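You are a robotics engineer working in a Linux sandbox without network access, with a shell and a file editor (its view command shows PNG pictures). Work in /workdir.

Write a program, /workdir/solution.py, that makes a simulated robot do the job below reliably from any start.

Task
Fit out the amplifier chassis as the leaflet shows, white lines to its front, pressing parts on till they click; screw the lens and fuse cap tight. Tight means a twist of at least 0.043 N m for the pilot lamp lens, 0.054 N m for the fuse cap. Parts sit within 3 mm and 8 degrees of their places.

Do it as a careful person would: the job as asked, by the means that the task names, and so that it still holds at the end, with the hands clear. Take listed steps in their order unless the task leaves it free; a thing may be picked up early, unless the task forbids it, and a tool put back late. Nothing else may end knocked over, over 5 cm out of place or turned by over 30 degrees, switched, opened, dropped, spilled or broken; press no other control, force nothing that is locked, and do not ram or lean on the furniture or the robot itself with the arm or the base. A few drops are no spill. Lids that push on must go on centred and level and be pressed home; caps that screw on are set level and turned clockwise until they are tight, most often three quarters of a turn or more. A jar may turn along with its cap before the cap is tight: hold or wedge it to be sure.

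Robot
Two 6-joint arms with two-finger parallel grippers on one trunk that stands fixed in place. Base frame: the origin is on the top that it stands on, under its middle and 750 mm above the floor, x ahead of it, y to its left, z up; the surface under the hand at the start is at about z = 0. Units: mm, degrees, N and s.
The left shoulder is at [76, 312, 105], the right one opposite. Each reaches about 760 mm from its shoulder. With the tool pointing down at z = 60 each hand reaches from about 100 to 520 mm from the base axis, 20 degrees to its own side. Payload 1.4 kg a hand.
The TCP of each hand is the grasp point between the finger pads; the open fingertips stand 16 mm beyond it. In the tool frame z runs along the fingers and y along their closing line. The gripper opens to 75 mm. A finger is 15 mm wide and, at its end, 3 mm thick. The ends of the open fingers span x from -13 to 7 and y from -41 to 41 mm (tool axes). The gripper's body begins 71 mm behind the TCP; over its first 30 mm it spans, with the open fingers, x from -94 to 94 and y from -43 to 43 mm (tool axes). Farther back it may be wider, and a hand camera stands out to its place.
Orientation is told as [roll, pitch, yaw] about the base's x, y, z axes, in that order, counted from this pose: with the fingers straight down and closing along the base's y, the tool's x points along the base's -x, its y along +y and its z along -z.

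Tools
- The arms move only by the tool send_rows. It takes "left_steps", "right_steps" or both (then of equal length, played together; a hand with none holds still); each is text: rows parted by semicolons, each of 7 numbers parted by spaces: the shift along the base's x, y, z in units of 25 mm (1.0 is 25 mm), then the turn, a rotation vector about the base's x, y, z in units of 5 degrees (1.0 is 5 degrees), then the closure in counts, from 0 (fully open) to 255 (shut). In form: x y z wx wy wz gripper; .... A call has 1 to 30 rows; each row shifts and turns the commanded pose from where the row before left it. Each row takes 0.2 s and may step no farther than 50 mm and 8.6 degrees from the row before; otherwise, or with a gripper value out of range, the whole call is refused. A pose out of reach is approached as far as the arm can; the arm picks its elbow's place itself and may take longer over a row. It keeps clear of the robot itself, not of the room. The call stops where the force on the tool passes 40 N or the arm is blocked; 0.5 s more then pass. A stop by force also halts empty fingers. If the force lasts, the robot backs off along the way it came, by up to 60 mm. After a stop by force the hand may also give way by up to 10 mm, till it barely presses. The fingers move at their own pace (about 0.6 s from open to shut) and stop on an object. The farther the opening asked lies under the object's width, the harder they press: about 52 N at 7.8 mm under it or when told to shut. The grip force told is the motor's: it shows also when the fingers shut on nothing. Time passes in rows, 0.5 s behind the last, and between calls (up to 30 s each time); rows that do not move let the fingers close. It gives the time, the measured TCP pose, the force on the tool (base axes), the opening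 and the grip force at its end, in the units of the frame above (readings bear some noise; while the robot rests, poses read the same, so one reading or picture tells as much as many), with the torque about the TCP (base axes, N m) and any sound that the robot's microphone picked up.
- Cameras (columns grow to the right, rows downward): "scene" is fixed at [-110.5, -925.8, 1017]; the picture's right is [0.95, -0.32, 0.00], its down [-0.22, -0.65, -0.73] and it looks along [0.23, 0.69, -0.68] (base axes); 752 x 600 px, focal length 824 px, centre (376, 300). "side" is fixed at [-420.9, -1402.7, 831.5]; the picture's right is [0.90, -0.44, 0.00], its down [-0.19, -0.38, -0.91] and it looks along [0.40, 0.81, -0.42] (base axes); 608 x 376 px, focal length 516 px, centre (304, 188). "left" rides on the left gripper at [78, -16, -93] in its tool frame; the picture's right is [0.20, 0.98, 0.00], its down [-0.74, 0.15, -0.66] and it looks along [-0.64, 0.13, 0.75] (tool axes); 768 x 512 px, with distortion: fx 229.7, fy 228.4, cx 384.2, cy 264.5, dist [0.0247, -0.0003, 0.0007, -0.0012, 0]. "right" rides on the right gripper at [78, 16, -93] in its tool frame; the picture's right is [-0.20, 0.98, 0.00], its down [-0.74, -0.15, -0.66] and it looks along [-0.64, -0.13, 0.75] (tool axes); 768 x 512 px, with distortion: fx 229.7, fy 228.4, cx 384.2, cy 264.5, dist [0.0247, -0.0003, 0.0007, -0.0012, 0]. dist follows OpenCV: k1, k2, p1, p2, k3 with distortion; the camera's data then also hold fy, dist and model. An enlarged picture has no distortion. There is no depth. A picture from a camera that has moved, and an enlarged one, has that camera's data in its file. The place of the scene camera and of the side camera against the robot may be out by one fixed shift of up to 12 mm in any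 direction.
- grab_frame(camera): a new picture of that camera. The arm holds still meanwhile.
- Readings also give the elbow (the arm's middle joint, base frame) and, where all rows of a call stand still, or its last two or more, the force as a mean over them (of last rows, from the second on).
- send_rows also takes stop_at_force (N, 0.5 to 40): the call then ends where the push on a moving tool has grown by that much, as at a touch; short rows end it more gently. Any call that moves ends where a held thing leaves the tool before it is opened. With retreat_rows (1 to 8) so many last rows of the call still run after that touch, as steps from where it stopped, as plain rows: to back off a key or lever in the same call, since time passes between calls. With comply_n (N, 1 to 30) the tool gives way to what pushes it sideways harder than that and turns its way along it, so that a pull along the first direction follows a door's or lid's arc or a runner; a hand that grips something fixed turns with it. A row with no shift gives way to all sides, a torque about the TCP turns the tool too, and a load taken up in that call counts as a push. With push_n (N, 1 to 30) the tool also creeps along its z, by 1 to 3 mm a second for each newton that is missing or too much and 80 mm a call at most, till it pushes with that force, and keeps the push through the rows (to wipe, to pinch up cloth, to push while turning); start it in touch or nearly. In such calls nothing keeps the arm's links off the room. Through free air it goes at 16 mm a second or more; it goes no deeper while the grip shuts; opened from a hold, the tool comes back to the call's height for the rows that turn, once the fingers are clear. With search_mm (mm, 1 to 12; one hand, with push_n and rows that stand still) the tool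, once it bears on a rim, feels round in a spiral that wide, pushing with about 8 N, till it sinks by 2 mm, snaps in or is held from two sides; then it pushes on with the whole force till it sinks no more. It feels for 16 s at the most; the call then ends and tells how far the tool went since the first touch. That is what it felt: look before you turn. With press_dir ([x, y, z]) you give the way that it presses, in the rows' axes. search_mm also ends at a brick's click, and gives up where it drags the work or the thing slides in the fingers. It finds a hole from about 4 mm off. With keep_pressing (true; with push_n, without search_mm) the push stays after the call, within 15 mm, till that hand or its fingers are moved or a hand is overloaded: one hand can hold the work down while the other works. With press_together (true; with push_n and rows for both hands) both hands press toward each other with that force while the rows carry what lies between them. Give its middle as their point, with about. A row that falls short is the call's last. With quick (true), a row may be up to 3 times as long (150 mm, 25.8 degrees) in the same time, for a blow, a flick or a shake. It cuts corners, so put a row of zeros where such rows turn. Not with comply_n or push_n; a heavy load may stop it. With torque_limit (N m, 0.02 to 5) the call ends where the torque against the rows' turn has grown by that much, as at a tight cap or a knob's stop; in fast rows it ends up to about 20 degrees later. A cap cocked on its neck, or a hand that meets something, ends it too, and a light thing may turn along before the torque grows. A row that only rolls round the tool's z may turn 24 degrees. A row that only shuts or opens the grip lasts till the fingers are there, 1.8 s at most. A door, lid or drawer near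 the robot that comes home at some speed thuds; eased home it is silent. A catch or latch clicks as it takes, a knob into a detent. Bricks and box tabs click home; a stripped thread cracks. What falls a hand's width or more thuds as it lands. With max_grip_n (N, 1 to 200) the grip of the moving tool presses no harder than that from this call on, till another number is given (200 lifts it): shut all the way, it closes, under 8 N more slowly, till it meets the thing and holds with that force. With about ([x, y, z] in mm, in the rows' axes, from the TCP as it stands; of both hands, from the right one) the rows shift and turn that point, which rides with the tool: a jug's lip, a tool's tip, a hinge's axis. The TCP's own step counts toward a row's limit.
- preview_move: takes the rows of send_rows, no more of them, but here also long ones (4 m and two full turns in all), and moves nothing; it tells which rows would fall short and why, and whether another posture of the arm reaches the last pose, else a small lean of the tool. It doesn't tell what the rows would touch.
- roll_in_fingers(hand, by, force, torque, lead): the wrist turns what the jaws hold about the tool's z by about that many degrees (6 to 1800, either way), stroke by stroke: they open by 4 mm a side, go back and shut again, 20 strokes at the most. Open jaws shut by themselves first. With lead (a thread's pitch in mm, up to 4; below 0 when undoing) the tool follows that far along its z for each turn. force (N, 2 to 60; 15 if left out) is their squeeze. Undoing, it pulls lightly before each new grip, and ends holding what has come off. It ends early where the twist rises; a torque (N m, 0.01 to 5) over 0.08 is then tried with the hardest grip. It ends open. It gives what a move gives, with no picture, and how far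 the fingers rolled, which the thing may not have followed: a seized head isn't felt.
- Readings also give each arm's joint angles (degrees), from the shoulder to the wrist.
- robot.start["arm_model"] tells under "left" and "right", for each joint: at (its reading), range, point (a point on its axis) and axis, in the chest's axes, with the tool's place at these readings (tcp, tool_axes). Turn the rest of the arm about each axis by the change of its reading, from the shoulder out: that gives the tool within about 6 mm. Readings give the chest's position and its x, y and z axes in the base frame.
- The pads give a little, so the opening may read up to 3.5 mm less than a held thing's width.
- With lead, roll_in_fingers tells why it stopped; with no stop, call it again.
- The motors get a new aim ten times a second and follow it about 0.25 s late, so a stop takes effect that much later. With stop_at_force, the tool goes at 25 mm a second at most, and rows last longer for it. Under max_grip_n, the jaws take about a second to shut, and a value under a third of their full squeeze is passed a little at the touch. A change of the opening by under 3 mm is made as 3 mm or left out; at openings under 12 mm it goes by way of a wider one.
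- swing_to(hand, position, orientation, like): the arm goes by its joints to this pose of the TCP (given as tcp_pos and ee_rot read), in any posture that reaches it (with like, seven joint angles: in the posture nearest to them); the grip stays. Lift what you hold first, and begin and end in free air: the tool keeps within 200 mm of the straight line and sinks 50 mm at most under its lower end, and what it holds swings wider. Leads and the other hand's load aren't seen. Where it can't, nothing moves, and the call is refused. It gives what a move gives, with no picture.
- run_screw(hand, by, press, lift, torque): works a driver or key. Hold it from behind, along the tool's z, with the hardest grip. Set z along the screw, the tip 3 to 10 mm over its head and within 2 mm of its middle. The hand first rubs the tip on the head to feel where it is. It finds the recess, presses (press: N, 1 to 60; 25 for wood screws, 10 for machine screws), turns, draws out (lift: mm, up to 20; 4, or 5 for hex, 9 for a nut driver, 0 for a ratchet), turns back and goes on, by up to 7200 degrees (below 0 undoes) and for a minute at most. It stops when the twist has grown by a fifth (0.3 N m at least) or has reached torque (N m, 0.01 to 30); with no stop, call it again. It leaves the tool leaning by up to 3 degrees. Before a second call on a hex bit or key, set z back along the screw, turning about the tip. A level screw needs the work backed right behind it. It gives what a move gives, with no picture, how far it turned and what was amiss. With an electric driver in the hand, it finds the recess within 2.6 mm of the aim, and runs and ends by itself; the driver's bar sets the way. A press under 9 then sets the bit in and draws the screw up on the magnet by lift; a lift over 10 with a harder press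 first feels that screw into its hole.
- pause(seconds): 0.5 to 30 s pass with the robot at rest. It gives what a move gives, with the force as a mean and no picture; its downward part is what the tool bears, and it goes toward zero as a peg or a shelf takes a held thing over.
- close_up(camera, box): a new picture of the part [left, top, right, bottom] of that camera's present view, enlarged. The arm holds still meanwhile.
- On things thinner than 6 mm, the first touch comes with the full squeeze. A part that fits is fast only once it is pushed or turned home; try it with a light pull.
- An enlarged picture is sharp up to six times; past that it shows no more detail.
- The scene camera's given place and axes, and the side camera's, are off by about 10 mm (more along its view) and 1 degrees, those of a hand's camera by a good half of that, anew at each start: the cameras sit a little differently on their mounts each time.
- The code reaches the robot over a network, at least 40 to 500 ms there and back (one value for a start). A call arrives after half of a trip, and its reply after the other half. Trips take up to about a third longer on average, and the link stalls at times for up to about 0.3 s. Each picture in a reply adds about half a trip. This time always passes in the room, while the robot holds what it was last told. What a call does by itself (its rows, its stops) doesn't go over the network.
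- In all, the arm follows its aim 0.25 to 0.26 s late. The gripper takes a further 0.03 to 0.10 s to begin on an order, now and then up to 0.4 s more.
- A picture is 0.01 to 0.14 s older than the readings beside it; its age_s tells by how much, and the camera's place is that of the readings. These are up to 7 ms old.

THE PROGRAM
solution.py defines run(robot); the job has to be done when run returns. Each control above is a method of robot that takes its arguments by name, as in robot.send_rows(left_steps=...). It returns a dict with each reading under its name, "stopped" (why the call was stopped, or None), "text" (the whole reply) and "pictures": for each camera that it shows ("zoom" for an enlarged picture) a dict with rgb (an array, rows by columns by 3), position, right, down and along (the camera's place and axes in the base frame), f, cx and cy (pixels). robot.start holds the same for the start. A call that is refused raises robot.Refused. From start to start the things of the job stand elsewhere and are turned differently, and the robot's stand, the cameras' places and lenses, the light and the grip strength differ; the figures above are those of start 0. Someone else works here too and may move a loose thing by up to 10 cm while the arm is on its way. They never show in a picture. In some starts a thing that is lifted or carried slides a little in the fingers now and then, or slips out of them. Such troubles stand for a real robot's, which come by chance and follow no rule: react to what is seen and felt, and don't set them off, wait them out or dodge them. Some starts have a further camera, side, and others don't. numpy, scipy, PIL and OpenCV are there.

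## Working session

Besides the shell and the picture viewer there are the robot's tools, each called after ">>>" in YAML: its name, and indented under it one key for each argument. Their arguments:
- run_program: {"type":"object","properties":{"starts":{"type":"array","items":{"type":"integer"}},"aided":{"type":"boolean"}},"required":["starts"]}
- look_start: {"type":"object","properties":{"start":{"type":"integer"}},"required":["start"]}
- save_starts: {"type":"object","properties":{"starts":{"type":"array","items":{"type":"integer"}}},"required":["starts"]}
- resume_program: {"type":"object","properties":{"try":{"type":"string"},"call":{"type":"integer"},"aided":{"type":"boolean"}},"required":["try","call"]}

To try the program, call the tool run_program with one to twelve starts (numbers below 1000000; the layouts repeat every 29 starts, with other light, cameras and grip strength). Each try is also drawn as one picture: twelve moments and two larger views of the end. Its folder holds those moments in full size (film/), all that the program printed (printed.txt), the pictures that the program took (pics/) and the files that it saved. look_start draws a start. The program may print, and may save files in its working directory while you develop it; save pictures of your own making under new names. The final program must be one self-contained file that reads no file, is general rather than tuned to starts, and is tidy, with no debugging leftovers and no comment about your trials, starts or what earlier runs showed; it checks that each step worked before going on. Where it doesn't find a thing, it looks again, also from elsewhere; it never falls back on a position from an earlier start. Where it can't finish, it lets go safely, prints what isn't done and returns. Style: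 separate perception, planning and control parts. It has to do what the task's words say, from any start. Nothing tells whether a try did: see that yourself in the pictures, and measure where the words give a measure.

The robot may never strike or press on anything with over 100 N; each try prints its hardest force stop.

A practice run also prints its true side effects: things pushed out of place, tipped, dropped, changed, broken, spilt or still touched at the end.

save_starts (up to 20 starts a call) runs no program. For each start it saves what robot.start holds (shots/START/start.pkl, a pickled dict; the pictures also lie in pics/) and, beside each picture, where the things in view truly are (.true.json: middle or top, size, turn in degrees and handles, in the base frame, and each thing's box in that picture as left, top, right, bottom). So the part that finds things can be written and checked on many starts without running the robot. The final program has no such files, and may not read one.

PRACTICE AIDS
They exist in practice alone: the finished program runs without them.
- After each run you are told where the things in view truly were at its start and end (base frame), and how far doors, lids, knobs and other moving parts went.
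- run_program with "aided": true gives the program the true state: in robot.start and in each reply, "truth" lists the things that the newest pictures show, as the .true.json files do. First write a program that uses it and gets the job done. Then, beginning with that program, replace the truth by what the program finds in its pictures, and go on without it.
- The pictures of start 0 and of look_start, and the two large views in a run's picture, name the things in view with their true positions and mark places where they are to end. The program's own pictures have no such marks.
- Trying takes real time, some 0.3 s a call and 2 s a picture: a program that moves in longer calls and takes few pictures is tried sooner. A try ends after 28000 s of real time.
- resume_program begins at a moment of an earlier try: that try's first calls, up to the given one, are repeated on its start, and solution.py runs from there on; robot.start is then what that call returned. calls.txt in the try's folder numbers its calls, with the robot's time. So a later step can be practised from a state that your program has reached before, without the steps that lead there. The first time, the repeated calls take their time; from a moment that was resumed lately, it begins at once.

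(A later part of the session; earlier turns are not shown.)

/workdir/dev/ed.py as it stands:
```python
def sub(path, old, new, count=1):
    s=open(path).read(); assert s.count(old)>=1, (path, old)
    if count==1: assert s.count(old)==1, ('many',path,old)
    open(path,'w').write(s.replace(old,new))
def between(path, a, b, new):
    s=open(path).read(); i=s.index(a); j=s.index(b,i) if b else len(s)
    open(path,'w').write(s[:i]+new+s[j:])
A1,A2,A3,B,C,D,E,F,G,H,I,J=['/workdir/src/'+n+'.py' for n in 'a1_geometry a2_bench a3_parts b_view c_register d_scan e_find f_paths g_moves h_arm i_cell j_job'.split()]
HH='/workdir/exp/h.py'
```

```bash
cd /workdir && wc -l src/*.py && ls exp dev bak | head -150 && cat b.sh
```

```text
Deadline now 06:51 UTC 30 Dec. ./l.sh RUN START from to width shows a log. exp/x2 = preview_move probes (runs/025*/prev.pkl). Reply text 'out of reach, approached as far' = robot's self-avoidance
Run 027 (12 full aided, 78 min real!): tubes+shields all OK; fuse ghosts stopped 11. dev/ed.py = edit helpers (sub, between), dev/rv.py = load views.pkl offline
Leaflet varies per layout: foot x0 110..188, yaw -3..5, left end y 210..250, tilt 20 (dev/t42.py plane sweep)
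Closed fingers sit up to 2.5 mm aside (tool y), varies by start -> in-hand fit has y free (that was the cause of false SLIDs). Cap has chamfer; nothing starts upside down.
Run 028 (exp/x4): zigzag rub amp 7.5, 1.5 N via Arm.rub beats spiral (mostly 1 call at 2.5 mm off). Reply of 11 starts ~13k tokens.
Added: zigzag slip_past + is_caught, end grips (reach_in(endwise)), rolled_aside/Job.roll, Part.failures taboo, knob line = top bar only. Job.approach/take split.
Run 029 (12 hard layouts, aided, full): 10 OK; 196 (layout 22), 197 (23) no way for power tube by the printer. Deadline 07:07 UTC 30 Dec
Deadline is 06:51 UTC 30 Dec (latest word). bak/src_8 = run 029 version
   217 src/a1_geometry.py
   153 src/a2_bench.py
   140 src/a3_parts.py
    72 src/b_view.py
   387 src/c_register.py
   201 src/d_scan.py
   279 src/e_find.py
   189 src/f_paths.py
   329 src/g_moves.py
   216 src/h_arm.py
   216 src/i_cell.py
   394 src/j_job.py
  2793 total
bak:
src_0
src_1
src_2
src_3
src_4
src_5
src_6
src_7
src_8

dev:
ba.py
ba0.pkl
ba1.pkl
ba2.py
cal.pkl
ed.py
f2.py
fake.py
found.pkl
founda.pkl
foundb.pkl
ih.py
ih0.pkl
ih1.pkl
knobs.pkl
lib.py
mont.py
p1.py
p2.py
p3.py
p4.py
p5.py
p6.py
plot.py
rowsa.pkl
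rowsb.pkl
rv.py
s1.py
s2.py
s3.py
s4.py
s5.py
s6.py
s7.py
s8.py
s9.py
sn.py
st1.py
st2.py
st3.py
st4.py
t1.py
t10.py
t11.py
t12.py
t13.py
t14.py
t15.py
t16.py
t17.py
t18.py
t19.py
t2.py
t20.py
t21.py
t22.py
t23.py
t24.py
t25.py
t26.py
t27.py
t28.py
t29.py
t3.py
t30.py
t31.py
t4.py
t40.py
t41.py
t42.py
t43.py
t44.py
t45.py
t46.py
t47.py
t48.py
t49.py
t5.py
t50.py
t51.py
t52.py
t53.py
t54.py
t6.py
t60.py
t61.py
t62.py
t63.py
t64.py
t65.py
t66.py
t67.py
t7.py
t70.py
t71.py
t72.py
t73.py
t74.py
t75.py
t76.py
t77.py
t78.py
t8.py
t9.py
tab.py
u1.py
u2.py
v8.pkl
vox.py

exp:
base0.py
base1.py
base2.py
e1.py
e10.py
e11.py
e12.py
e13.py
e14.py
e2.py
e3.py
e4.py
e5.py
e6.py
e7.py
e8.py
e9.py
h.py
prim.py
x1.py
x2.py
x3.py
x4.py
#!/bin/sh
# ./b.sh NAME: src + logging harness + exp/NAME.py ; ./b.sh alone: the deliverable
if [ -z "$1" ]; then cat src/*.py > solution.py; else cat src/*.py exp/h.py exp/$1.py > solution.py; fi; python -c "import ast;ast.parse(open('solution.py').read())"
```

```bash
cd /workdir && cat /tmp/e.py
```

```text
exec(open('/workdir/dev/ed.py').read())
# part models
sub(A3,'''    outline = [(0, 3.3, "hole"), (0, 11.7, colour), (2.5, 11.7, colour), (2.5, 9.4, colour), (16.6, 9.4, colour),
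               (18.6, 8.5, colour), (18.6, 0, colour)]
    return Kind(name, count, outline, line=[((19, 1), (19, 7.8), 0.62, 1.6, 0.7)])''','''    outline = [(0, 3.3, "hole"), (0, 11.35, colour), (2.5, 11.35, colour), (2.5, 9.25, colour), (16.5, 9.25, colour),
               (18.1, 8.25, colour), (18.1, 0, colour)]
    return Kind(name, count, outline, line=[((18.5, 1), (18.5, 7.6), 0.6, 1.56, 0.7)], droop=0.15)''')
sub(A3,'(32.5, top - 8, 14.2), [((15, 16.2), (28, 16.2), 0.85, 3.0, 1.0)])','(32.5, top - 8, 14.2), [((15, 16.2), (28, 16.2), 0.85, 3.0, 1.0)], 1.8 / (top - 40.5))')
sub(A3,'def __init__(self, name, count, outline, glass=None, line=()):\n        self.name, self.count, self.outline, self.glass, self.line = name, count, outline, glass, line',
 'def __init__(self, name, count, outline, glass=None, line=(), droop=0.0):\n        self.name, self.count, self.outline, self.glass, self.line, self.droop = name, count, outline, glass, line, droop')
between(A3,'        self.droop = (self.radius','        self.pins = ','')
sub(A3,'''    it is white and where it no longer is, and its contrast."""''','''    it is white and where it no longer is, and its contrast.
    droop: the slope of its axis as it lies."""''')
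sub(A3,'"black", 77)','"black", 76.7)'); sub(A3,'"red", 87)','"red", 86.2)')
between(A3,'CAPACITOR = Kind','SHIELD = Kind','''CAPACITOR = Kind("capacitor", 1, [(0, 9.5, "pins"), (12, 9.5, "pins"), (12, 16, "black"), (65.4, 16, "blue"),
                                  (65.4, 14.4, "blue"), (67.4, 14.4, "metal"), (67.4, 0, "metal")],
                 line=[((18, 16.1), (60.5, 16.1), 0.85, 3.0, 1.3), ((67.6, 4), (67.6, 12), 0.85, 3.0, 0.15)])
PREAMP = Kind("preamp tube", 3, [(0, 6, "pins"), (7.5, 6, "pins"), (11.3, 6.2, "glass"), (11.3, 9.1, "mica"), (12.3, 9.1, "mica"),
                                 (12.3, 6.2, "mica"), (42.7, 6.2, "anode"), (48.2, 6.2, "glass"), (48.2, 10.1, "mirror"),
                                 (52.1, 8.7, "mirror"), (54.1, 3, "mirror"), (56.6, 0, "mirror")], (7.5, 48.2, 10.1))
''')
sub(A3,'''        self.rolls = 0
''','''        self.nudges, self.likeness = 0, 1.0
        self.vouched = False  # it has just been found in the same place from two sides
''')
# perception
sub(E,'''EXPECTED = 0.24 ''','''CERTAIN = 0.55  # the likeness that needs no second look
EXPECTED = 0.24 ''')
sub(E,'if abs(free.tilt - 90) < 12:','if abs(free.tilt - 90 - 57 * kind.droop) < 12:')
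between(E,'def find_parts(','def find_in_place','''def find_parts(wanted, areas, scans, ground, known=()):
    """Up to the wanted number of each kind of part within areas, other than the known ones.

    The most convincing is taken first, and what it hides no longer speaks for any other."""
    options = [part for kind, count in wanted.items() if count for part in candidates(kind, count + 3, areas, scans, ground)]
    found, wanted = [], dict(wanted)
    while True:
        options = [part for part in options if wanted[part.kind]
                   and ground.furniture.distances(part.middle[None]).min() > 0.4 * part.kind.radius
                   and all(overlap(part, other) < 5 for other in found[-1:] or known)]
        merits = [likeness(part, scans) for part in options]
        merits = [part.score * min(merit, 0.8) * (merit > CONVINCING) for part, merit in zip(options, merits)]
        if max(merits, default=0) < 8:
            return found and found + find_parts(wanted, areas, scans, ground, [*known, *found])
        part = settled(options[np.argmax(merits)], scans, ground, 1.2, 3, (1, 2), 80)
        part.likeness = likeness(part, scans)
        find_line(part, scans)
        found.append(part)
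        wanted[part.kind] -= 1
        for scan in scans:
            scan.cover(part.balls())


''')
sub(E,'''    if likeness(best, [scan]) < CONVINCING or any(overlap(best, other) > 7 for other in others):''','''    enough = CONVINCING if norm(best.middle - part.middle) < 8 else CERTAIN
    if likeness(best, [scan]) < enough or any(overlap(best, other) > 7 for other in others):''')
# cell
sub(I,'''LOOKS = {"left": [''','''UNDER_TRAY = ((160, 435), (-1.3, -0.25))
LOOKS = {"left": [''')
sub(I,'((50, 290), (0, 0)), ((0, 360), (-0.5, 0))],','((50, 290), (0, 0)), ((0, 360), (-0.5, 0)), UNDER_TRAY],')
between(I,'    def search(self','\n\n# =====','''    def search(self, kind, near, within=np.inf, leans=((0, 0),)):
        """Looks for a missing part in ever wider circles round a place; gives whether it was found."""
        missing = self.missing()[kind]
        for usual in leans:
            looks = [(spot, usual) for spot in [near[:2], *itertools.product((-170, -60, 40, 140), range(-550, 551, 110))]] + [UNDER_TRAY]
            for spot, lean in sorted(looks, key=lambda look: norm(near[:2] - look[0])):
                if norm(near[:2] - spot) <= within:
                    self.scour(vec(*spot, 0), lean)
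                if self.missing()[kind] < missing:
                    return True
        return False

    def scour(self, spot, lean):
        """Looks round a spot for all the parts that are missing."""
        arm = min(self.arms, key=lambda arm: norm(arm.foot - spot))
        target = spot + (self.ground.under(spot) + 10) * EZ
        self.rest(self.other(arm))
        if not self.aim(arm, target, 235, lean):
            return
        whole = self.overview(arm)
        scan = self.scan_of(arm, whole, self.enlarged(arm, whole, target, 2.0), target)
        for balls in [part.balls() for part in self.parts] + [fixture_balls()]:
            scan.cover(balls)
        self.notice_fuse([scan])
        x0, x1, y0, y1 = square(spot, 100)
        found = find_parts(self.missing(), [(x0, min(x1, 205), y0, y1)], [scan], self.ground, self.parts)
        self.parts += found
        for part in found:
            if part.likeness < CERTAIN and not self.confirms(arm, part):
                self.parts.remove(part)

    def confirms(self, arm, part):
        """Whether a part that has been seen from where the camera is shows from another side too."""
        seen_from, looks = unit(apply(arm.tool, CAMERA_AT) - part.middle), 0
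        for lean in LEANS + (UNDER_TRAY[1],):
            if looks < 2 and angle_between(vec(*lean, 1), seen_from) > 14 and self.aim(arm, part.middle, 185, lean):
                if self.look_again(arm, part):
                    return True
                looks += 1
        return looks == 0

    def look_round_for(self, part):
        """Forgets a part that is not where it was thought to be, and looks for it near there."""
        self.parts.remove(part)
        self.last_seen[part.kind], known = part.middle, list(self.parts)
        self.search(part.kind, part.middle, 170)
        for found in [other for other in self.parts if other.kind is part.kind and other not in known][:1]:
            found.history, found.failures, found.nudges = part.history, part.failures, part.nudges
            found.vouched = norm(found.middle - part.middle) < 4
''' ) if False else None
```

```bash
cd /workdir && cat src/i_cell.py src/j_job.py | head -330
```

```text
# ======================================================================================
# Control: both arms on the bench. Moves them clear of everything and looks for the parts.
# ======================================================================================

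TIP_WINDOW = (256, 165, 512, 336)

# For each arm: where it looks to learn its errors (target, lean of the view, heading of the hand),
# where it then looks for parts, the area that this covers and the parts that are laid out there.
SIGHTS = {"left": [((0, 120, 59), (0, 0), None), ((-20, 280, 20), (0, 0), 70), ((0, 60, 59), (0, 0.3), -100),
                   ((-30, 180, 59), (0.2, 0), -80)],
          "right": [((-20, -170, 59), (0, 0), None), ((-30, -150, 59), (0, -0.2), 130), ((-30, -190, 40), (0, 0), -20)]}
UNDER_TRAY = ((160, 435), (-1.3, -0.25))
LOOKS = {"left": [((-40, 290), (0, 0)), ((-40, 410), (0, 0)), ((0, 510), (0, -0.2)), ((60, 430), (0, 0)),
                  ((130, 460), (-0.2, -0.1)), ((130, 300), (-0.2, 0)), ((50, 290), (0, 0)), ((0, 360), (-0.5, 0)), UNDER_TRAY],
         "right": [((-105, -130), (-0.15, 0)), ((-80, -220), (0, 0)), ((-60, -310), (0, 0)), ((-60, -430), (0, 0)),
                   ((50, -450), (0, 0)), ((50, -370), (0, 0)), ((50, -270), (0, 0))]}
AREAS = {"left": [(-125, 190, 205, 550)], "right": [(-135, 125, -520, -205), (-135, -90, -205, -60)]}
LAID_OUT = {"left": [POWER, RECTIFIER, CAPACITOR, PREAMP], "right": [SHIELD, LENS, CAP, BLACK_KNOB, RED_KNOB]}
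LEANS = ((0, 0), (-0.6, 0), (0, 0.5), (0, -0.5))


class Cell:
    """The two arms with what is known of the bench."""

    def __init__(self, robot):
        self.arms = [Arm(robot, "left"), Arm(robot, "right")]
        self.edges, self.ground = bench_edges(), Ground()
        self.parts, self.leaflet = [], None
        self.unseen = {"left": [block(AREAS["left"][0], 88.0)], "right": [block(AREAS["right"][0], 65.0)]}
        self.last_seen = {kind: vec(*np.reshape(AREAS[side][0], (2, 2)).mean(1), 0) for side in AREAS for kind in LAID_OUT[side]}
        self.last_seen[FUSE], self.fuse = FUSE_STAND, Part(FUSE, pose(p=FUSE_STAND * (1, 1, 0) + MAT_TOP * EZ))

    def other(self, arm):
        return self.arms[1 - self.arms.index(arm)]

    def things(self, arm, without=None):
        """What stands on the bench round an arm."""
        solids = floors() + fixtures() + furniture() + [leaflet_solid(self.leaflet)] + arm.stand_solids()
        return solids + [solid for part in self.parts if part is not without for solid in part.solids()]

    def clearance(self, arm, gap=0.0):
        room = Room(self.things(arm, arm.part) + self.unseen[arm.name] + self.other(arm).solids())
        return Clearance(arm.model, room, max(gap, arm.gap), arm.load)

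    def get_clear(self, arm):
        """Draws the hand straight away from whatever is close to it."""
        arm.aim = arm.read
        arm.glide(way_clear(self.clearance(arm), arm.q), stride=6.0)

    def travel(self, arm, goal, gap=None):
        """Takes an arm to a posture by a clear path, with its fingers going to a gap on the way."""
        clearance = self.clearance(arm, gap or 0.0)
        for margin in (16.0, 10.0, 6.0):
            if clearance.of_arm(arm.q) < 2 or margin < 16:
                self.get_clear(arm)
            path = plan_path(clearance, arm.q, goal, margin)
            if path:
                arm.closure = arm.closure if gap is None else closure_for(gap)
                return arm.follow(path)
        raise Setback(f"the {arm.name} arm finds no clear path")

    def rest(self, arm):
        if np.abs(arm.q - arm.rest_posture).max() > 6:
            self.travel(arm, arm.rest_posture)

    def aim(self, arm, target, distance, lean=(0, 0), heading_wanted=None):
        """Brings the camera over a target, leaning toward the arm's foot as far as it has to; False if it cannot."""
        clearance, blocked = self.clearance(arm, OPEN), 0
        home = unit((arm.foot - target) * (1, 1, 0))
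        for farther in (1.0, 1.12, 1.3):
            for inward in (0.0, 0.15, 0.3, -0.15, 0.5, 0.75, -0.3, 1.0, 1.4):
                eye = target + farther * distance * unit(vec(*lean, 1) + inward * home)
                posture = viewpoint(clearance, arm.q, eye, target, heading_wanted=heading_wanted)
                if posture is not None and blocked < 2:
                    try:
                        self.travel(arm, posture, OPEN)
                        return True
                    except Setback:
                        blocked += 1
        return False

    def overview(self, arm):
        """A whole picture, placed by the bench's edges where it shows enough of them."""
        view = arm.picture()
        view.placed = locate_camera(arm.model, view.shot, view, self.edges, Room(self.things(arm)))
        return view

    def enlarged(self, arm, whole, target, zoom):
        half = vec(whole.width, whole.height) / (2 * zoom)
        middle = np.clip(whole.project(target), half, (whole.width, whole.height) - half)
        return arm.picture([*(middle - half), *(middle + half)])

    def scan_of(self, arm, whole, view, target, without=None):
        """Makes an enlarged picture ready, placed like the whole one that was taken with it."""
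        view.T = whole.T @ inv(whole.shot.lens) @ view.shot.lens
        view.tool = view.T @ inv(arm.model.lens(view.shot))
        balls = hand_balls(round(view.gap), arm.kinematics.sign_of_side)
        view.hand = np.column_stack([apply(view.tool, balls[:, :3]), balls[:, 3]])
        return Scan(view, Room(self.things(arm, without)), norm(view.eye - target))

    def look_at(self, arm, part):
        """A close picture of a part from where the arm is."""
        whole = self.overview(arm)
        if part is arm.part:
            part.T = arm.tool @ arm.held
        return self.scan_of(arm, whole, self.enlarged(arm, whole, part.middle, 2.5), part.middle, part)

    def look_again(self, arm, part):
        """Brings a resting part's pose up to date from where the arm is; False if it is not there."""
        return find_again(part, self.look_at(arm, part), self.ground, [other for other in self.parts if other is not part])

    def look_in_hand(self, arm):
        """Brings the held part's pose up to date; gives whether it has slid."""
        scan = self.look_at(arm, arm.part)
        arm.part.T = scan.view.tool @ arm.held
        slid = find_in_hand(arm.part, scan.view.tool, scan)
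        arm.held = inv(scan.view.tool) @ arm.part.T
        return slid

    def look_for_line(self, arm, part):
        """Looks at a standing part from one side after another till its white line shows; gives whether it has."""
        for turn in (0, 90, 180, 270, 45, 135, 225, 315):
            side = level(heading(part.T[:3, 0]) + turn)
            if not part.line_seen and self.aim(arm, part.middle, 190, 0.7 * side[:2]):
                self.look_again(arm, part)
        return part.line_seen

    def unfold(self):
        """Draws both hands in and up from where they start, before anything is known of the bench."""
        for arm in self.arms:
            arm.follow([arm.q, vec(arm.q[0], *arm.rest_posture[1:5], arm.q[5])])

    def find_bench(self, arm):
        side = arm.kinematics.sign_of_side
        for swing, shoulder, roll in ((-8, -20, 0), (-28, -15, -25), (-50, -3, -50), (10, -18, 10), (-35, -12, 20), (-58, 3, -30)):
            if side > 0 or swing < -40:
                arm.follow([arm.q, vec(side * swing, shoulder, 82 - shoulder, 83, 0, side * roll)])
                if self.overview(arm).placed:
                    return
        raise Setback("the chassis was not found")

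    def survey(self, arm):
        """Lets an arm learn its errors, and finds the parts at its end of the bench."""
        self.find_bench(arm)
        tips, wholes, pictures, calibrated = [], [], [], False
        sights = [(vec(*target), 215, lean, facing) for target, lean, facing in SIGHTS[arm.name]]
        looks = [(vec(*target, 15), 238, lean, None) for target, lean in LOOKS[arm.name]]
        for number, (target, *how) in enumerate(sights + looks):
            if not self.aim(arm, target, *how):
                continue
            whole = self.overview(arm)
            wholes += [whole] * whole.placed
            if self.leaflet is None and len(wholes) >= 3:
                self.leaflet = locate_leaflet(wholes)
            if number >= len(sights):
                pictures.append((whole, self.enlarged(arm, whole, target, 2.0), target))
            if not calibrated:
                tips = tips[-5:] + [arm.picture(TIP_WINDOW)]
                calibrated = len(tips) == 6 and locate_fingertips(arm.model, tips, arm.gap)
        if not calibrated:
            raise Setback(f"the {arm.name} camera does not show its fingertips")
        for whole, _, _ in pictures:
            place_again(arm.model, whole, self.edges, Room(self.things(arm)))
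        scans = [self.scan_of(arm, *picture) for picture in pictures]
        self.parts += find_parts({kind: kind.count for kind in LAID_OUT[arm.name]}, AREAS[arm.name], scans, self.ground)
        self.notice_fuse(scans)
        self.unseen[arm.name] = []
        self.rest(arm)

    def notice_fuse(self, scans):
        """The fuse is too thin to be told at once from other things, but its stand is where it is to be expected."""
        if self.missing()[FUSE] and is_in_stand(self.fuse) and find_in_place(self.fuse, scans):
            self.parts.append(self.fuse)

    def complete_survey(self, arm):
        """Looks from other sides for the parts that are still missing at an arm's end of the bench."""
        for kind in LAID_OUT[arm.name]:
            while self.missing()[kind] and self.search(kind, self.last_seen[kind], 190, LEANS[1:2]):
                pass
        if self.missing()[FUSE] and arm.name == "left":
            self.search(FUSE, FUSE_STAND, 0, LEANS[1:])

    def missing(self):
        return {kind: kind.count - sum(part.kind is kind for part in self.parts) for kind in KINDS}

    def search(self, kind, near, within=np.inf, leans=((0, 0),)):
        """Looks for a missing part in ever wider circles round a place; gives whether it was found."""
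        missing = self.missing()[kind]
        spots = [vec(x, y, 0) for x in (-170, -60, 40, 140) for y in range(-550, 551, 110)]
        spots = [near * (1, 1, 0)] + sorted(spots, key=lambda spot: norm((spot - near)[:2]))
        for lean in leans:
            for spot in spots:
                arm = min(self.arms, key=lambda arm: norm(arm.foot - spot))
                target = spot + (self.ground.under(spot) + 10) * EZ
                if norm((spot - near)[:2]) > within:
                    break
                self.rest(self.other(arm))
                if not self.aim(arm, target, 235, lean):
                    continue
                whole = self.overview(arm)
                scan = self.scan_of(arm, whole, self.enlarged(arm, whole, target, 2.0), target)
                for balls in [part.balls() for part in self.parts] + [fixture_balls()]:
                    scan.cover(balls)
                self.notice_fuse([scan])
                self.parts += find_parts(self.missing(), [square(spot, 85)], [scan], self.ground, self.parts)
                if self.missing()[kind] < missing:
                    return True
        return False

    def look_round_for(self, part):
        """Forgets a part that is not where it was thought to be, and looks for it near there."""
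        self.parts.remove(part)
        self.last_seen[part.kind] = part.middle
        self.search(part.kind, part.middle, 170)


# ======================================================================================
# Control: taking, putting down and fitting the parts
# ======================================================================================

HOVER = 7.0
TIGHT = 0.1  # N m; well over what the lens and the cap need
SCREW_GRIP, END_GRIP, FULL_GRIP = {LENS: 18, CAP: 32}, 20, 200  # N
# How a part is rubbed over a rim, try after try: the strokes' heading, half their length, half their spread, the force.
RUBS = ((0, 7.5, 2.8, 1.5), (90, 7.5, 3.6, 1.5), (45, 9, 4.2, 0.7), (135, 9, 4.2, 2.5), (0, 9, 5.5, 1.0))


def zigzag(angle, stroke, spread):
    return [stroke * (abs((i + 2) % 8 - 4) / 2 - 1) * level(angle) + spread * (i / 13 - 1) * level(angle + 90) for i in range(27)]


class Job:
    def __init__(self, robot):
        self.cell, self.seats = Cell(robot), seats_in_order()
        self.whim, self.stumped, self.random = 0.0, 0, np.random.default_rng(0)

    # -- choosing

    def planner(self, part, seat, spare=12.0):
        cell = self.cell
        rooms = {arm: Room(cell.things(arm, part) + cell.other(arm).solids(cell.other(arm).rest_posture)) for arm in cell.arms}
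        return Planner(rooms, cell.ground, part, seat, self.whim, self.random, spare)

    def loose(self, kind):
        return [part for part in self.cell.parts if part.kind is kind and not part.fitted]

    def choose(self, seat):
        """The next move toward filling a seat."""
        if not self.loose(seat.kind) and not self.cell.search(seat.kind, self.cell.last_seen[seat.kind], leans=LEANS):
            raise GiveUp(f"no {seat.kind.name} is to be seen")
        def planners(spare=12.0):
            return [self.planner(part, seat, spare) for part in self.loose(seat.kind)]

        def reaching(spare):
            return [planner.reach_in(endwise) for endwise in (False, True) for planner in planners(spare)]

        move = (next_move(planners()) or next_move(planners(), [Planner.rolled_aside]) or next_move(reaching(12.0))
                or next_move(reaching(7.0)))
        if move is None:
            self.stumped += 1
            for part in self.loose(seat.kind):
                self.cell.look_round_for(part)
            raise (Setback if self.stumped < 4 else GiveUp)(f"no way is found to take a {seat.kind.name}")
        return move

    def allows(self, move, tool):
        """Whether the hand that makes a move can be at a pose."""
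        arm, cell = move.arm, self.cell
        clearance, q = Clearance(arm.model, Room(cell.things(arm, move.part)), move.opening), arm.model.joints(tool)
        return arm.kinematics.margin(q) > 2.5 and clearance.of_arm(q) > -1.5

    # -- taking

    def grip(self, move, harder=1.0):
        arm, kind = move.arm, move.part.kind
        endwise = move.gap == kind.length
        arm.grip(move.part, harder * (END_GRIP if endwise else SCREW_GRIP.get(kind, FULL_GRIP)))
        if not (0.85 if endwise else 0.55) * move.gap < arm.gap < max(move.gap, 2 * kind.radius) + 3:
            arm.release(move.opening)
            raise Setback(f"the fingers did not close on the {kind.name}")

    def approach(self, move):
        """Brings the hand before the part and has a close look; gives the tool's pose on the part,
        or None if the move has to be planned anew."""
        arm, part, cell = move.arm, move.part, self.cell
        back = pose(p=-way_back(part.kind, move.grip) * EZ)
        before = Part(part.kind, part.T)
        cell.rest(cell.other(arm))
        cell.travel(arm, arm.posture(part.T @ move.grip @ back), move.opening)
        if not cell.look_again(arm, part):
            cell.look_round_for(part)
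            return None
        if move.seated and part.kind.line and not part.line_seen:
            part.line_hidden = not cell.look_for_line(arm, part)
            return None
        tool = shifted(turned(before.T, rotvec(align(before.axis, part.axis)), before.middle), part.middle - before.middle) @ move.grip
        if (norm(part.middle - before.middle) > 8 or angle_between(part.axis, before.axis) > 12
                or not self.allows(move, tool) or not self.allows(move, move.tool_at_end(inv(tool) @ part.T))):
            return None
        arm.aim = arm.read
        arm.glide(tool @ back)
        return tool

    def roll(self, move, tool):
        """Rolls a lying part under the fingertips."""
        arm, part = move.arm, move.part
        part.rolls += 1
        arm.close_in(shifted(tool, 3 * EZ))
        start = shifted(tool, -4.5 * EZ)
        arm.glide(start, start, start, shifted(start, move.stroke), shifted(start, move.stroke), stride=2.0)
        arm.glide(shifted(tool, move.stroke + 10 * EZ), stride=2.0)
        part.T = move.place
        if not self.cell.look_again(arm, part):
            self.cell.look_round_for(part)

    def take(self, move, tool):
        """Grips and lifts the part."""
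        arm, part = move.arm, move.part
        try:
            if not arm.close_in(tool):
                raise Setback(f"the fingers met something on their way to the {part.kind.name}")
            self.grip(move)
        except Setback:
            part.failures.append((arm.name, tool))
            raise
        part.line_seen, part.line_hidden = part.line_seen and part.tilt < 30, False
        part.history.append(part.T)
        arm.glide(*way_out(self.cell.clearance(arm), arm.tool, part), stride=6.0)
```

```bash
cd /workdir && sed -n 112,400p src/j_job.py
```

```text
        part.line_seen, part.line_hidden = part.line_seen and part.tilt < 30, False
        part.history.append(part.T)
        arm.glide(*way_out(self.cell.clearance(arm), arm.tool, part), stride=6.0)

    # -- putting down

    def bring(self, move, height):
        """Carries the part to this height over its place and looks at it; gives the tool's pose for the place."""
        arm = move.arm
        self.cell.travel(arm, arm.posture(shifted(move.tool_at_end(arm.held), height * EZ)))
        self.cell.look_in_hand(arm)
        tool = move.tool_at_end(arm.held)
        if not self.allows(move, tool):
            raise Setback(f"the {move.part.kind.name} has slid in the fingers")
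        arm.aim = arm.read
        return tool

    def let_go(self, move, gently=False):
        arm = move.arm
        back = way_back(move.part.kind, inv(arm.held))
        arm.release(move.opening, gently)
        away = arm.aimed @ pose(p=-back * EZ)
        if arm.reaches(away):
            arm.glide(away)
        else:
            self.cell.get_clear(arm)

    def touch_down(self, arm, tool, deepest):
        """Aims at a pose and then ever deeper till the held part bears on something, and leaves it resting there."""
        arm.glide(tool, stride=4.0)
        for depth in range(4, deepest + 1, 4):
            before = arm.tool[2, 3]
            arm.glide(shifted(tool, -depth * EZ), stride=4.0)
            if arm.tool[2, 3] > before - 2:
                break
        arm.glide(shifted(tool, (arm.tool[2, 3] - tool[2, 3] - 0.3) * EZ))

    def park(self, move):
        self.touch_down(move.arm, self.bring(move, 14.0), 20)
        self.let_go(move, gently=True)

    def put_down(self, arm, seat):
        """Puts a held part down wherever its present hold allows."""
        self.cell.get_clear(arm)
        self.cell.look_in_hand(arm)
        planner = self.planner(arm.part, seat).take_only_by([(arm, inv(arm.held), 0.0)])
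        move = next_move([planner], (Planner.upright, Planner.laid_down))
        if move is None:
            raise Setback(f"no place is found for the {arm.part.kind.name}")
        self.park(move)

    # -- fitting

    def is_caught(self, arm, tool_at):
        """Whether something round the held part keeps it from going to and fro."""
        middle, way, ends = tool_at(arm.part.T[2, 3] + 1.2), level(heading(arm.tool[:3, 0])), []
        for side in (7, -7):
            arm.glide(shifted(middle, side * way), stride=5.0)
            ends.append(arm.part.T[:3, 3] @ way)
        arm.glide(middle, shifted(middle, -5 * EZ), stride=5.0)
        return ends[0] - ends[1] < 6.5

    def slip_past(self, arm, tool_at, seat, rim, wary):
        """Lowers the held part onto a rim and rubs it to and fro there till it sinks; gives whether it has.

        If wary, its height alone is not trusted to tell that it has sunk at once."""
        part = arm.part
        arm.glide(tool_at(rim - 7), stride=3.5)
        touch, facing = part.T[2, 3], heading(arm.tool[:3, 0])
        sunk = (touch < rim - 4.8 and not wary) or (touch < rim - 1.8 and self.is_caught(arm, tool_at))
        for angle, stroke, spread, force in RUBS:
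            if not sunk:
                arm.rub([shifted(tool_at(touch), shift) for shift in zigzag(facing + angle, stroke, spread) + [0 * EX]], force)
                sunk = part.T[2, 3] < touch - 2.7
        return (sunk or self.is_caught(arm, tool_at)) and norm((part.T[:3, 3] - seat.place)[:2]) < part.kind.radius + 2

    def press_home(self, arm, tool_at, seat):
        """Presses ever harder till the part clicks; gives whether it has."""
        for force in (12, 20, 28, 35, 41, 47):
            if arm.clicked or not arm.press(arm.posture(tool_at(arm.part.T[2, 3])), force):
                break
        arm.glide(tool_at(max(arm.part.T[2, 3], seat.home)))
        return arm.clicked

    def sweep(self, move, tool, seat):
        """How far the open hand can turn about a seat's axis from a pose, backward and forward."""
        arm = move.arm
        hand = Clearance(arm.model, Room(self.cell.things(arm, move.part)), move.opening - 4)

        def free(angle):
            T = turned(tool, angle * EZ, seat.place)
            return arm.kinematics.margin(arm.model.joints(T)) > 5 and hand.of_hand(T) > min(hand.of_hand(tool) - 0.5, 2.0)

        first, last = (next((angle for angle in range(0, 240 * way, 4 * way) if not free(angle + 4 * way)), 240 * way) for way in (1, -1))
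        if first - last < 36:
            raise Setback(f"there is no room to turn the {move.part.kind.name}")
        return first, last

    def screw(self, move, tool_at, seat):
        """Turns the part clockwise, stroke by stroke, till it is tight; gives whether it is."""
        arm, part = move.arm, move.part
        start = arm.part.T[2, 3]
        first, last = self.sweep(move, tool_at(seat.home + 1), seat)
        angle, done = 0.0, 0.0

        def height(done):
            return max(start - seat.lead * done / 360, seat.home)

        def at(angle, done, over=0.0):
            return turned(tool_at(height(done) + over), angle * EZ, seat.place)

        while done < 2400:
            stops = 0
            while angle > last + 8 and stops < 2:
                push = -4.0 if done < 300 else -2.0
                stopped = arm.twist([at(a, done + angle - a, push) for a in np.arange(angle - 6, last - 1, -6)], TIGHT)
                turn = (angle - heading((arm.tool @ inv(tool_at(0)))[:3, 0]) + 30) % 360 - 30
                angle, done = angle - turn, done + turn
                if not stopped:
                    break
                stops = stops + 1 if turn < 20 else 1
            arm.glide(at(angle, done))
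            if stops == 2:
                return done > 300
            arm.release(move.opening - 4)
            arm.glide(*[at(a, done, 3.0) for a in np.linspace(angle, first, math.ceil((first - angle) / 8.2) + 1)], at(first, done))
            arm.settle(at(first, done), 1.0, 2)
            part.T, angle = seat.pose(height(done)), first
            self.grip(move, 1 if done < 1400 else 1.5)
        return False

    def lower(self, arm, tool_at, seat):
        self.touch_down(arm, tool_at(seat.home), 4)
        return arm.part.T[2, 3] < seat.home + 4

    def make_fast(self, move, tool_at, seat):
        if seat.lead:
            return self.screw(move, tool_at, seat)
        return (self.press_home if seat.pressed else self.lower)(move.arm, tool_at, seat)

    def is_stuck(self, arm, tool_at):
        """Pulls lightly at the held part; gives whether it stays where it is."""
        height = arm.part.T[2, 3]
        arm.glide(tool_at(height + 8), stride=3.0)
        if arm.part.T[2, 3] > height + 3:
            return False
        arm.glide(tool_at(height))
        return True

    def grip_anew(self, move, tool_at):
        """Lets a part that is wedged on its seat right itself, and grips it again."""
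        arm, part = move.arm, move.part
        arm.release(arm.gap + 6)
        arm.settle(tool_at(part.T[2, 3]))
        self.grip(move)

    def fit(self, move, seat):
        """Brings the held part to its seat and makes it fast there."""
        arm, part = move.arm, move.part
        if seat.lead:
            back = self.sweep(move, move.tool_at_end(arm.held), seat)[0]
            move.place = turned(move.place, (back - 4) * EZ, seat.place)
        for wary in (seat.lead > 0, True):
            tool = self.bring(move, seat.clear + HOVER - seat.home)
            if part.kind.line and not part.line_seen:
                raise Setback(f"the {part.kind.name}'s white line is not to be seen")

            def tool_at(height):
                return shifted(tool, (height - seat.home) * EZ)

            arm.glide(tool_at(seat.clear + 3))
            arm.settle(tool_at(seat.clear + 3))
            arm.clicked = False
            fast = all(self.slip_past(arm, tool_at, seat, rim, wary) for rim in seat.rims) and self.make_fast(move, tool_at, seat)
            if not fast and self.is_stuck(arm, tool_at):
                self.grip_anew(move, tool_at)
                fast = self.make_fast(move, tool_at, seat) or (part.T[2, 3] < seat.home + 2.5 and self.is_stuck(arm, tool_at))
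            if fast:
                self.let_go(move)
                part.T, part.fitted = pose(rot(EZ * heading(part.T[:3, 0])), seat.pose(seat.home)[:3, 3]), True
                return self.check(arm, part)
            self.draw_off(arm, tool_at, seat)
        part.line_seen = False
        raise Setback(f"the {part.kind.name} does not go onto the {seat.name}")

    def draw_off(self, arm, tool_at, seat):
        """Lifts the held part off a seat that it has not gone home on."""
        for pull in (0, 12, 24):
            arm.glide(tool_at(seat.clear + HOVER + pull), stride=4.0)
            if arm.part.T[2, 3] > seat.clear - 2:
                return
        arm.glide(tool_at(arm.part.T[2, 3]))
        arm.release(arm.gap + 12)
        raise GiveUp(f"the {seat.kind.name} is stuck on the {seat.name}, but not home")

    def check(self, arm, part):
        """Sees that a part has stayed on its seat; it counts as loose again if it is found elsewhere."""
        cell = self.cell
        if find_in_place(part, [cell.look_at(arm, part)]):
            return
        for lean in LEANS[1:]:
            if cell.aim(arm, part.middle, 190, lean) and find_in_place(part, [cell.look_at(arm, part)]):
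                return
        known = list(cell.parts)
        cell.look_round_for(part)
        if not any(other.kind is part.kind and norm(other.middle - part.middle) > 12 for other in cell.parts if other not in known):
            cell.parts = known

    # -- the whole job

    def recover(self, seat):
        """Gets both hands empty and into free air after a setback."""
        for arm in self.cell.arms:
            part = arm.part
            if part and arm.gap < 0.5 * arm.held_gap:
                arm.part = None
                self.cell.look_round_for(part)
            elif part:
                self.put_down(arm, seat)
            else:
                self.cell.get_clear(arm)

    def fill(self, seat):
        self.whim, self.stumped, troubled = 0.0, 0, False
        for _ in range(24):
            try:
                if troubled:
                    self.recover(seat)
                troubled = False
                move = self.choose(seat)
                tool = self.approach(move)
                if tool is None:
                    self.whim += 0.2
                elif move.stroke is not None:
                    self.roll(move, tool)
                else:
                    self.take(move, tool)
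                    self.fit(move, seat) if move.seated else self.park(move)
                if move.part.fitted and move.part in self.cell.parts:
                    return
            except Setback as setback:
                print(f"{seat.kind.name}: {setback}")
                self.whim, troubled = self.whim + 0.7, True
        raise GiveUp(f"the {seat.kind.name} could not be fitted")

    def run(self):
        self.cell.unfold()
        for arm in self.cell.arms:
            self.cell.survey(arm)
        for arm in self.cell.arms:
            self.cell.complete_survey(arm)
        while self.seats:
            self.fill(self.seats[0])
            self.seats.pop(0)

    def drop_off(self, arm):
        """Lowers the held part straight down onto whatever is there, and lets go."""
        self.touch_down(arm, arm.tool, 200)
        arm.release(arm.gap + 12)
        arm.glide(shifted(arm.aimed, 30 * EZ))

    def finish(self):
        """Lets go safely of what is still held, and takes the hands away."""
        for arm in self.cell.arms:
            steps = [lambda: arm.part and self.put_down(arm, self.seats[0]), lambda: arm.part and self.drop_off(arm),
                     lambda: self.cell.rest(arm)]
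            for step in steps:
                try:
                    step()
                except Setback as setback:
                    print(f"While clearing away: {setback}.")


def run(robot):
    cv2.setNumThreads(1)
    job = Job(robot)
    try:
        job.run()
    except (Setback, GiveUp) as reason:
        print(f"Stopped: {reason}.")
    finally:
        job.finish()
    print("Not done: " + "; ".join(f"{seat.kind.name} on the {seat.name}" for seat in job.seats) if job.seats else "All parts are fitted.")
```

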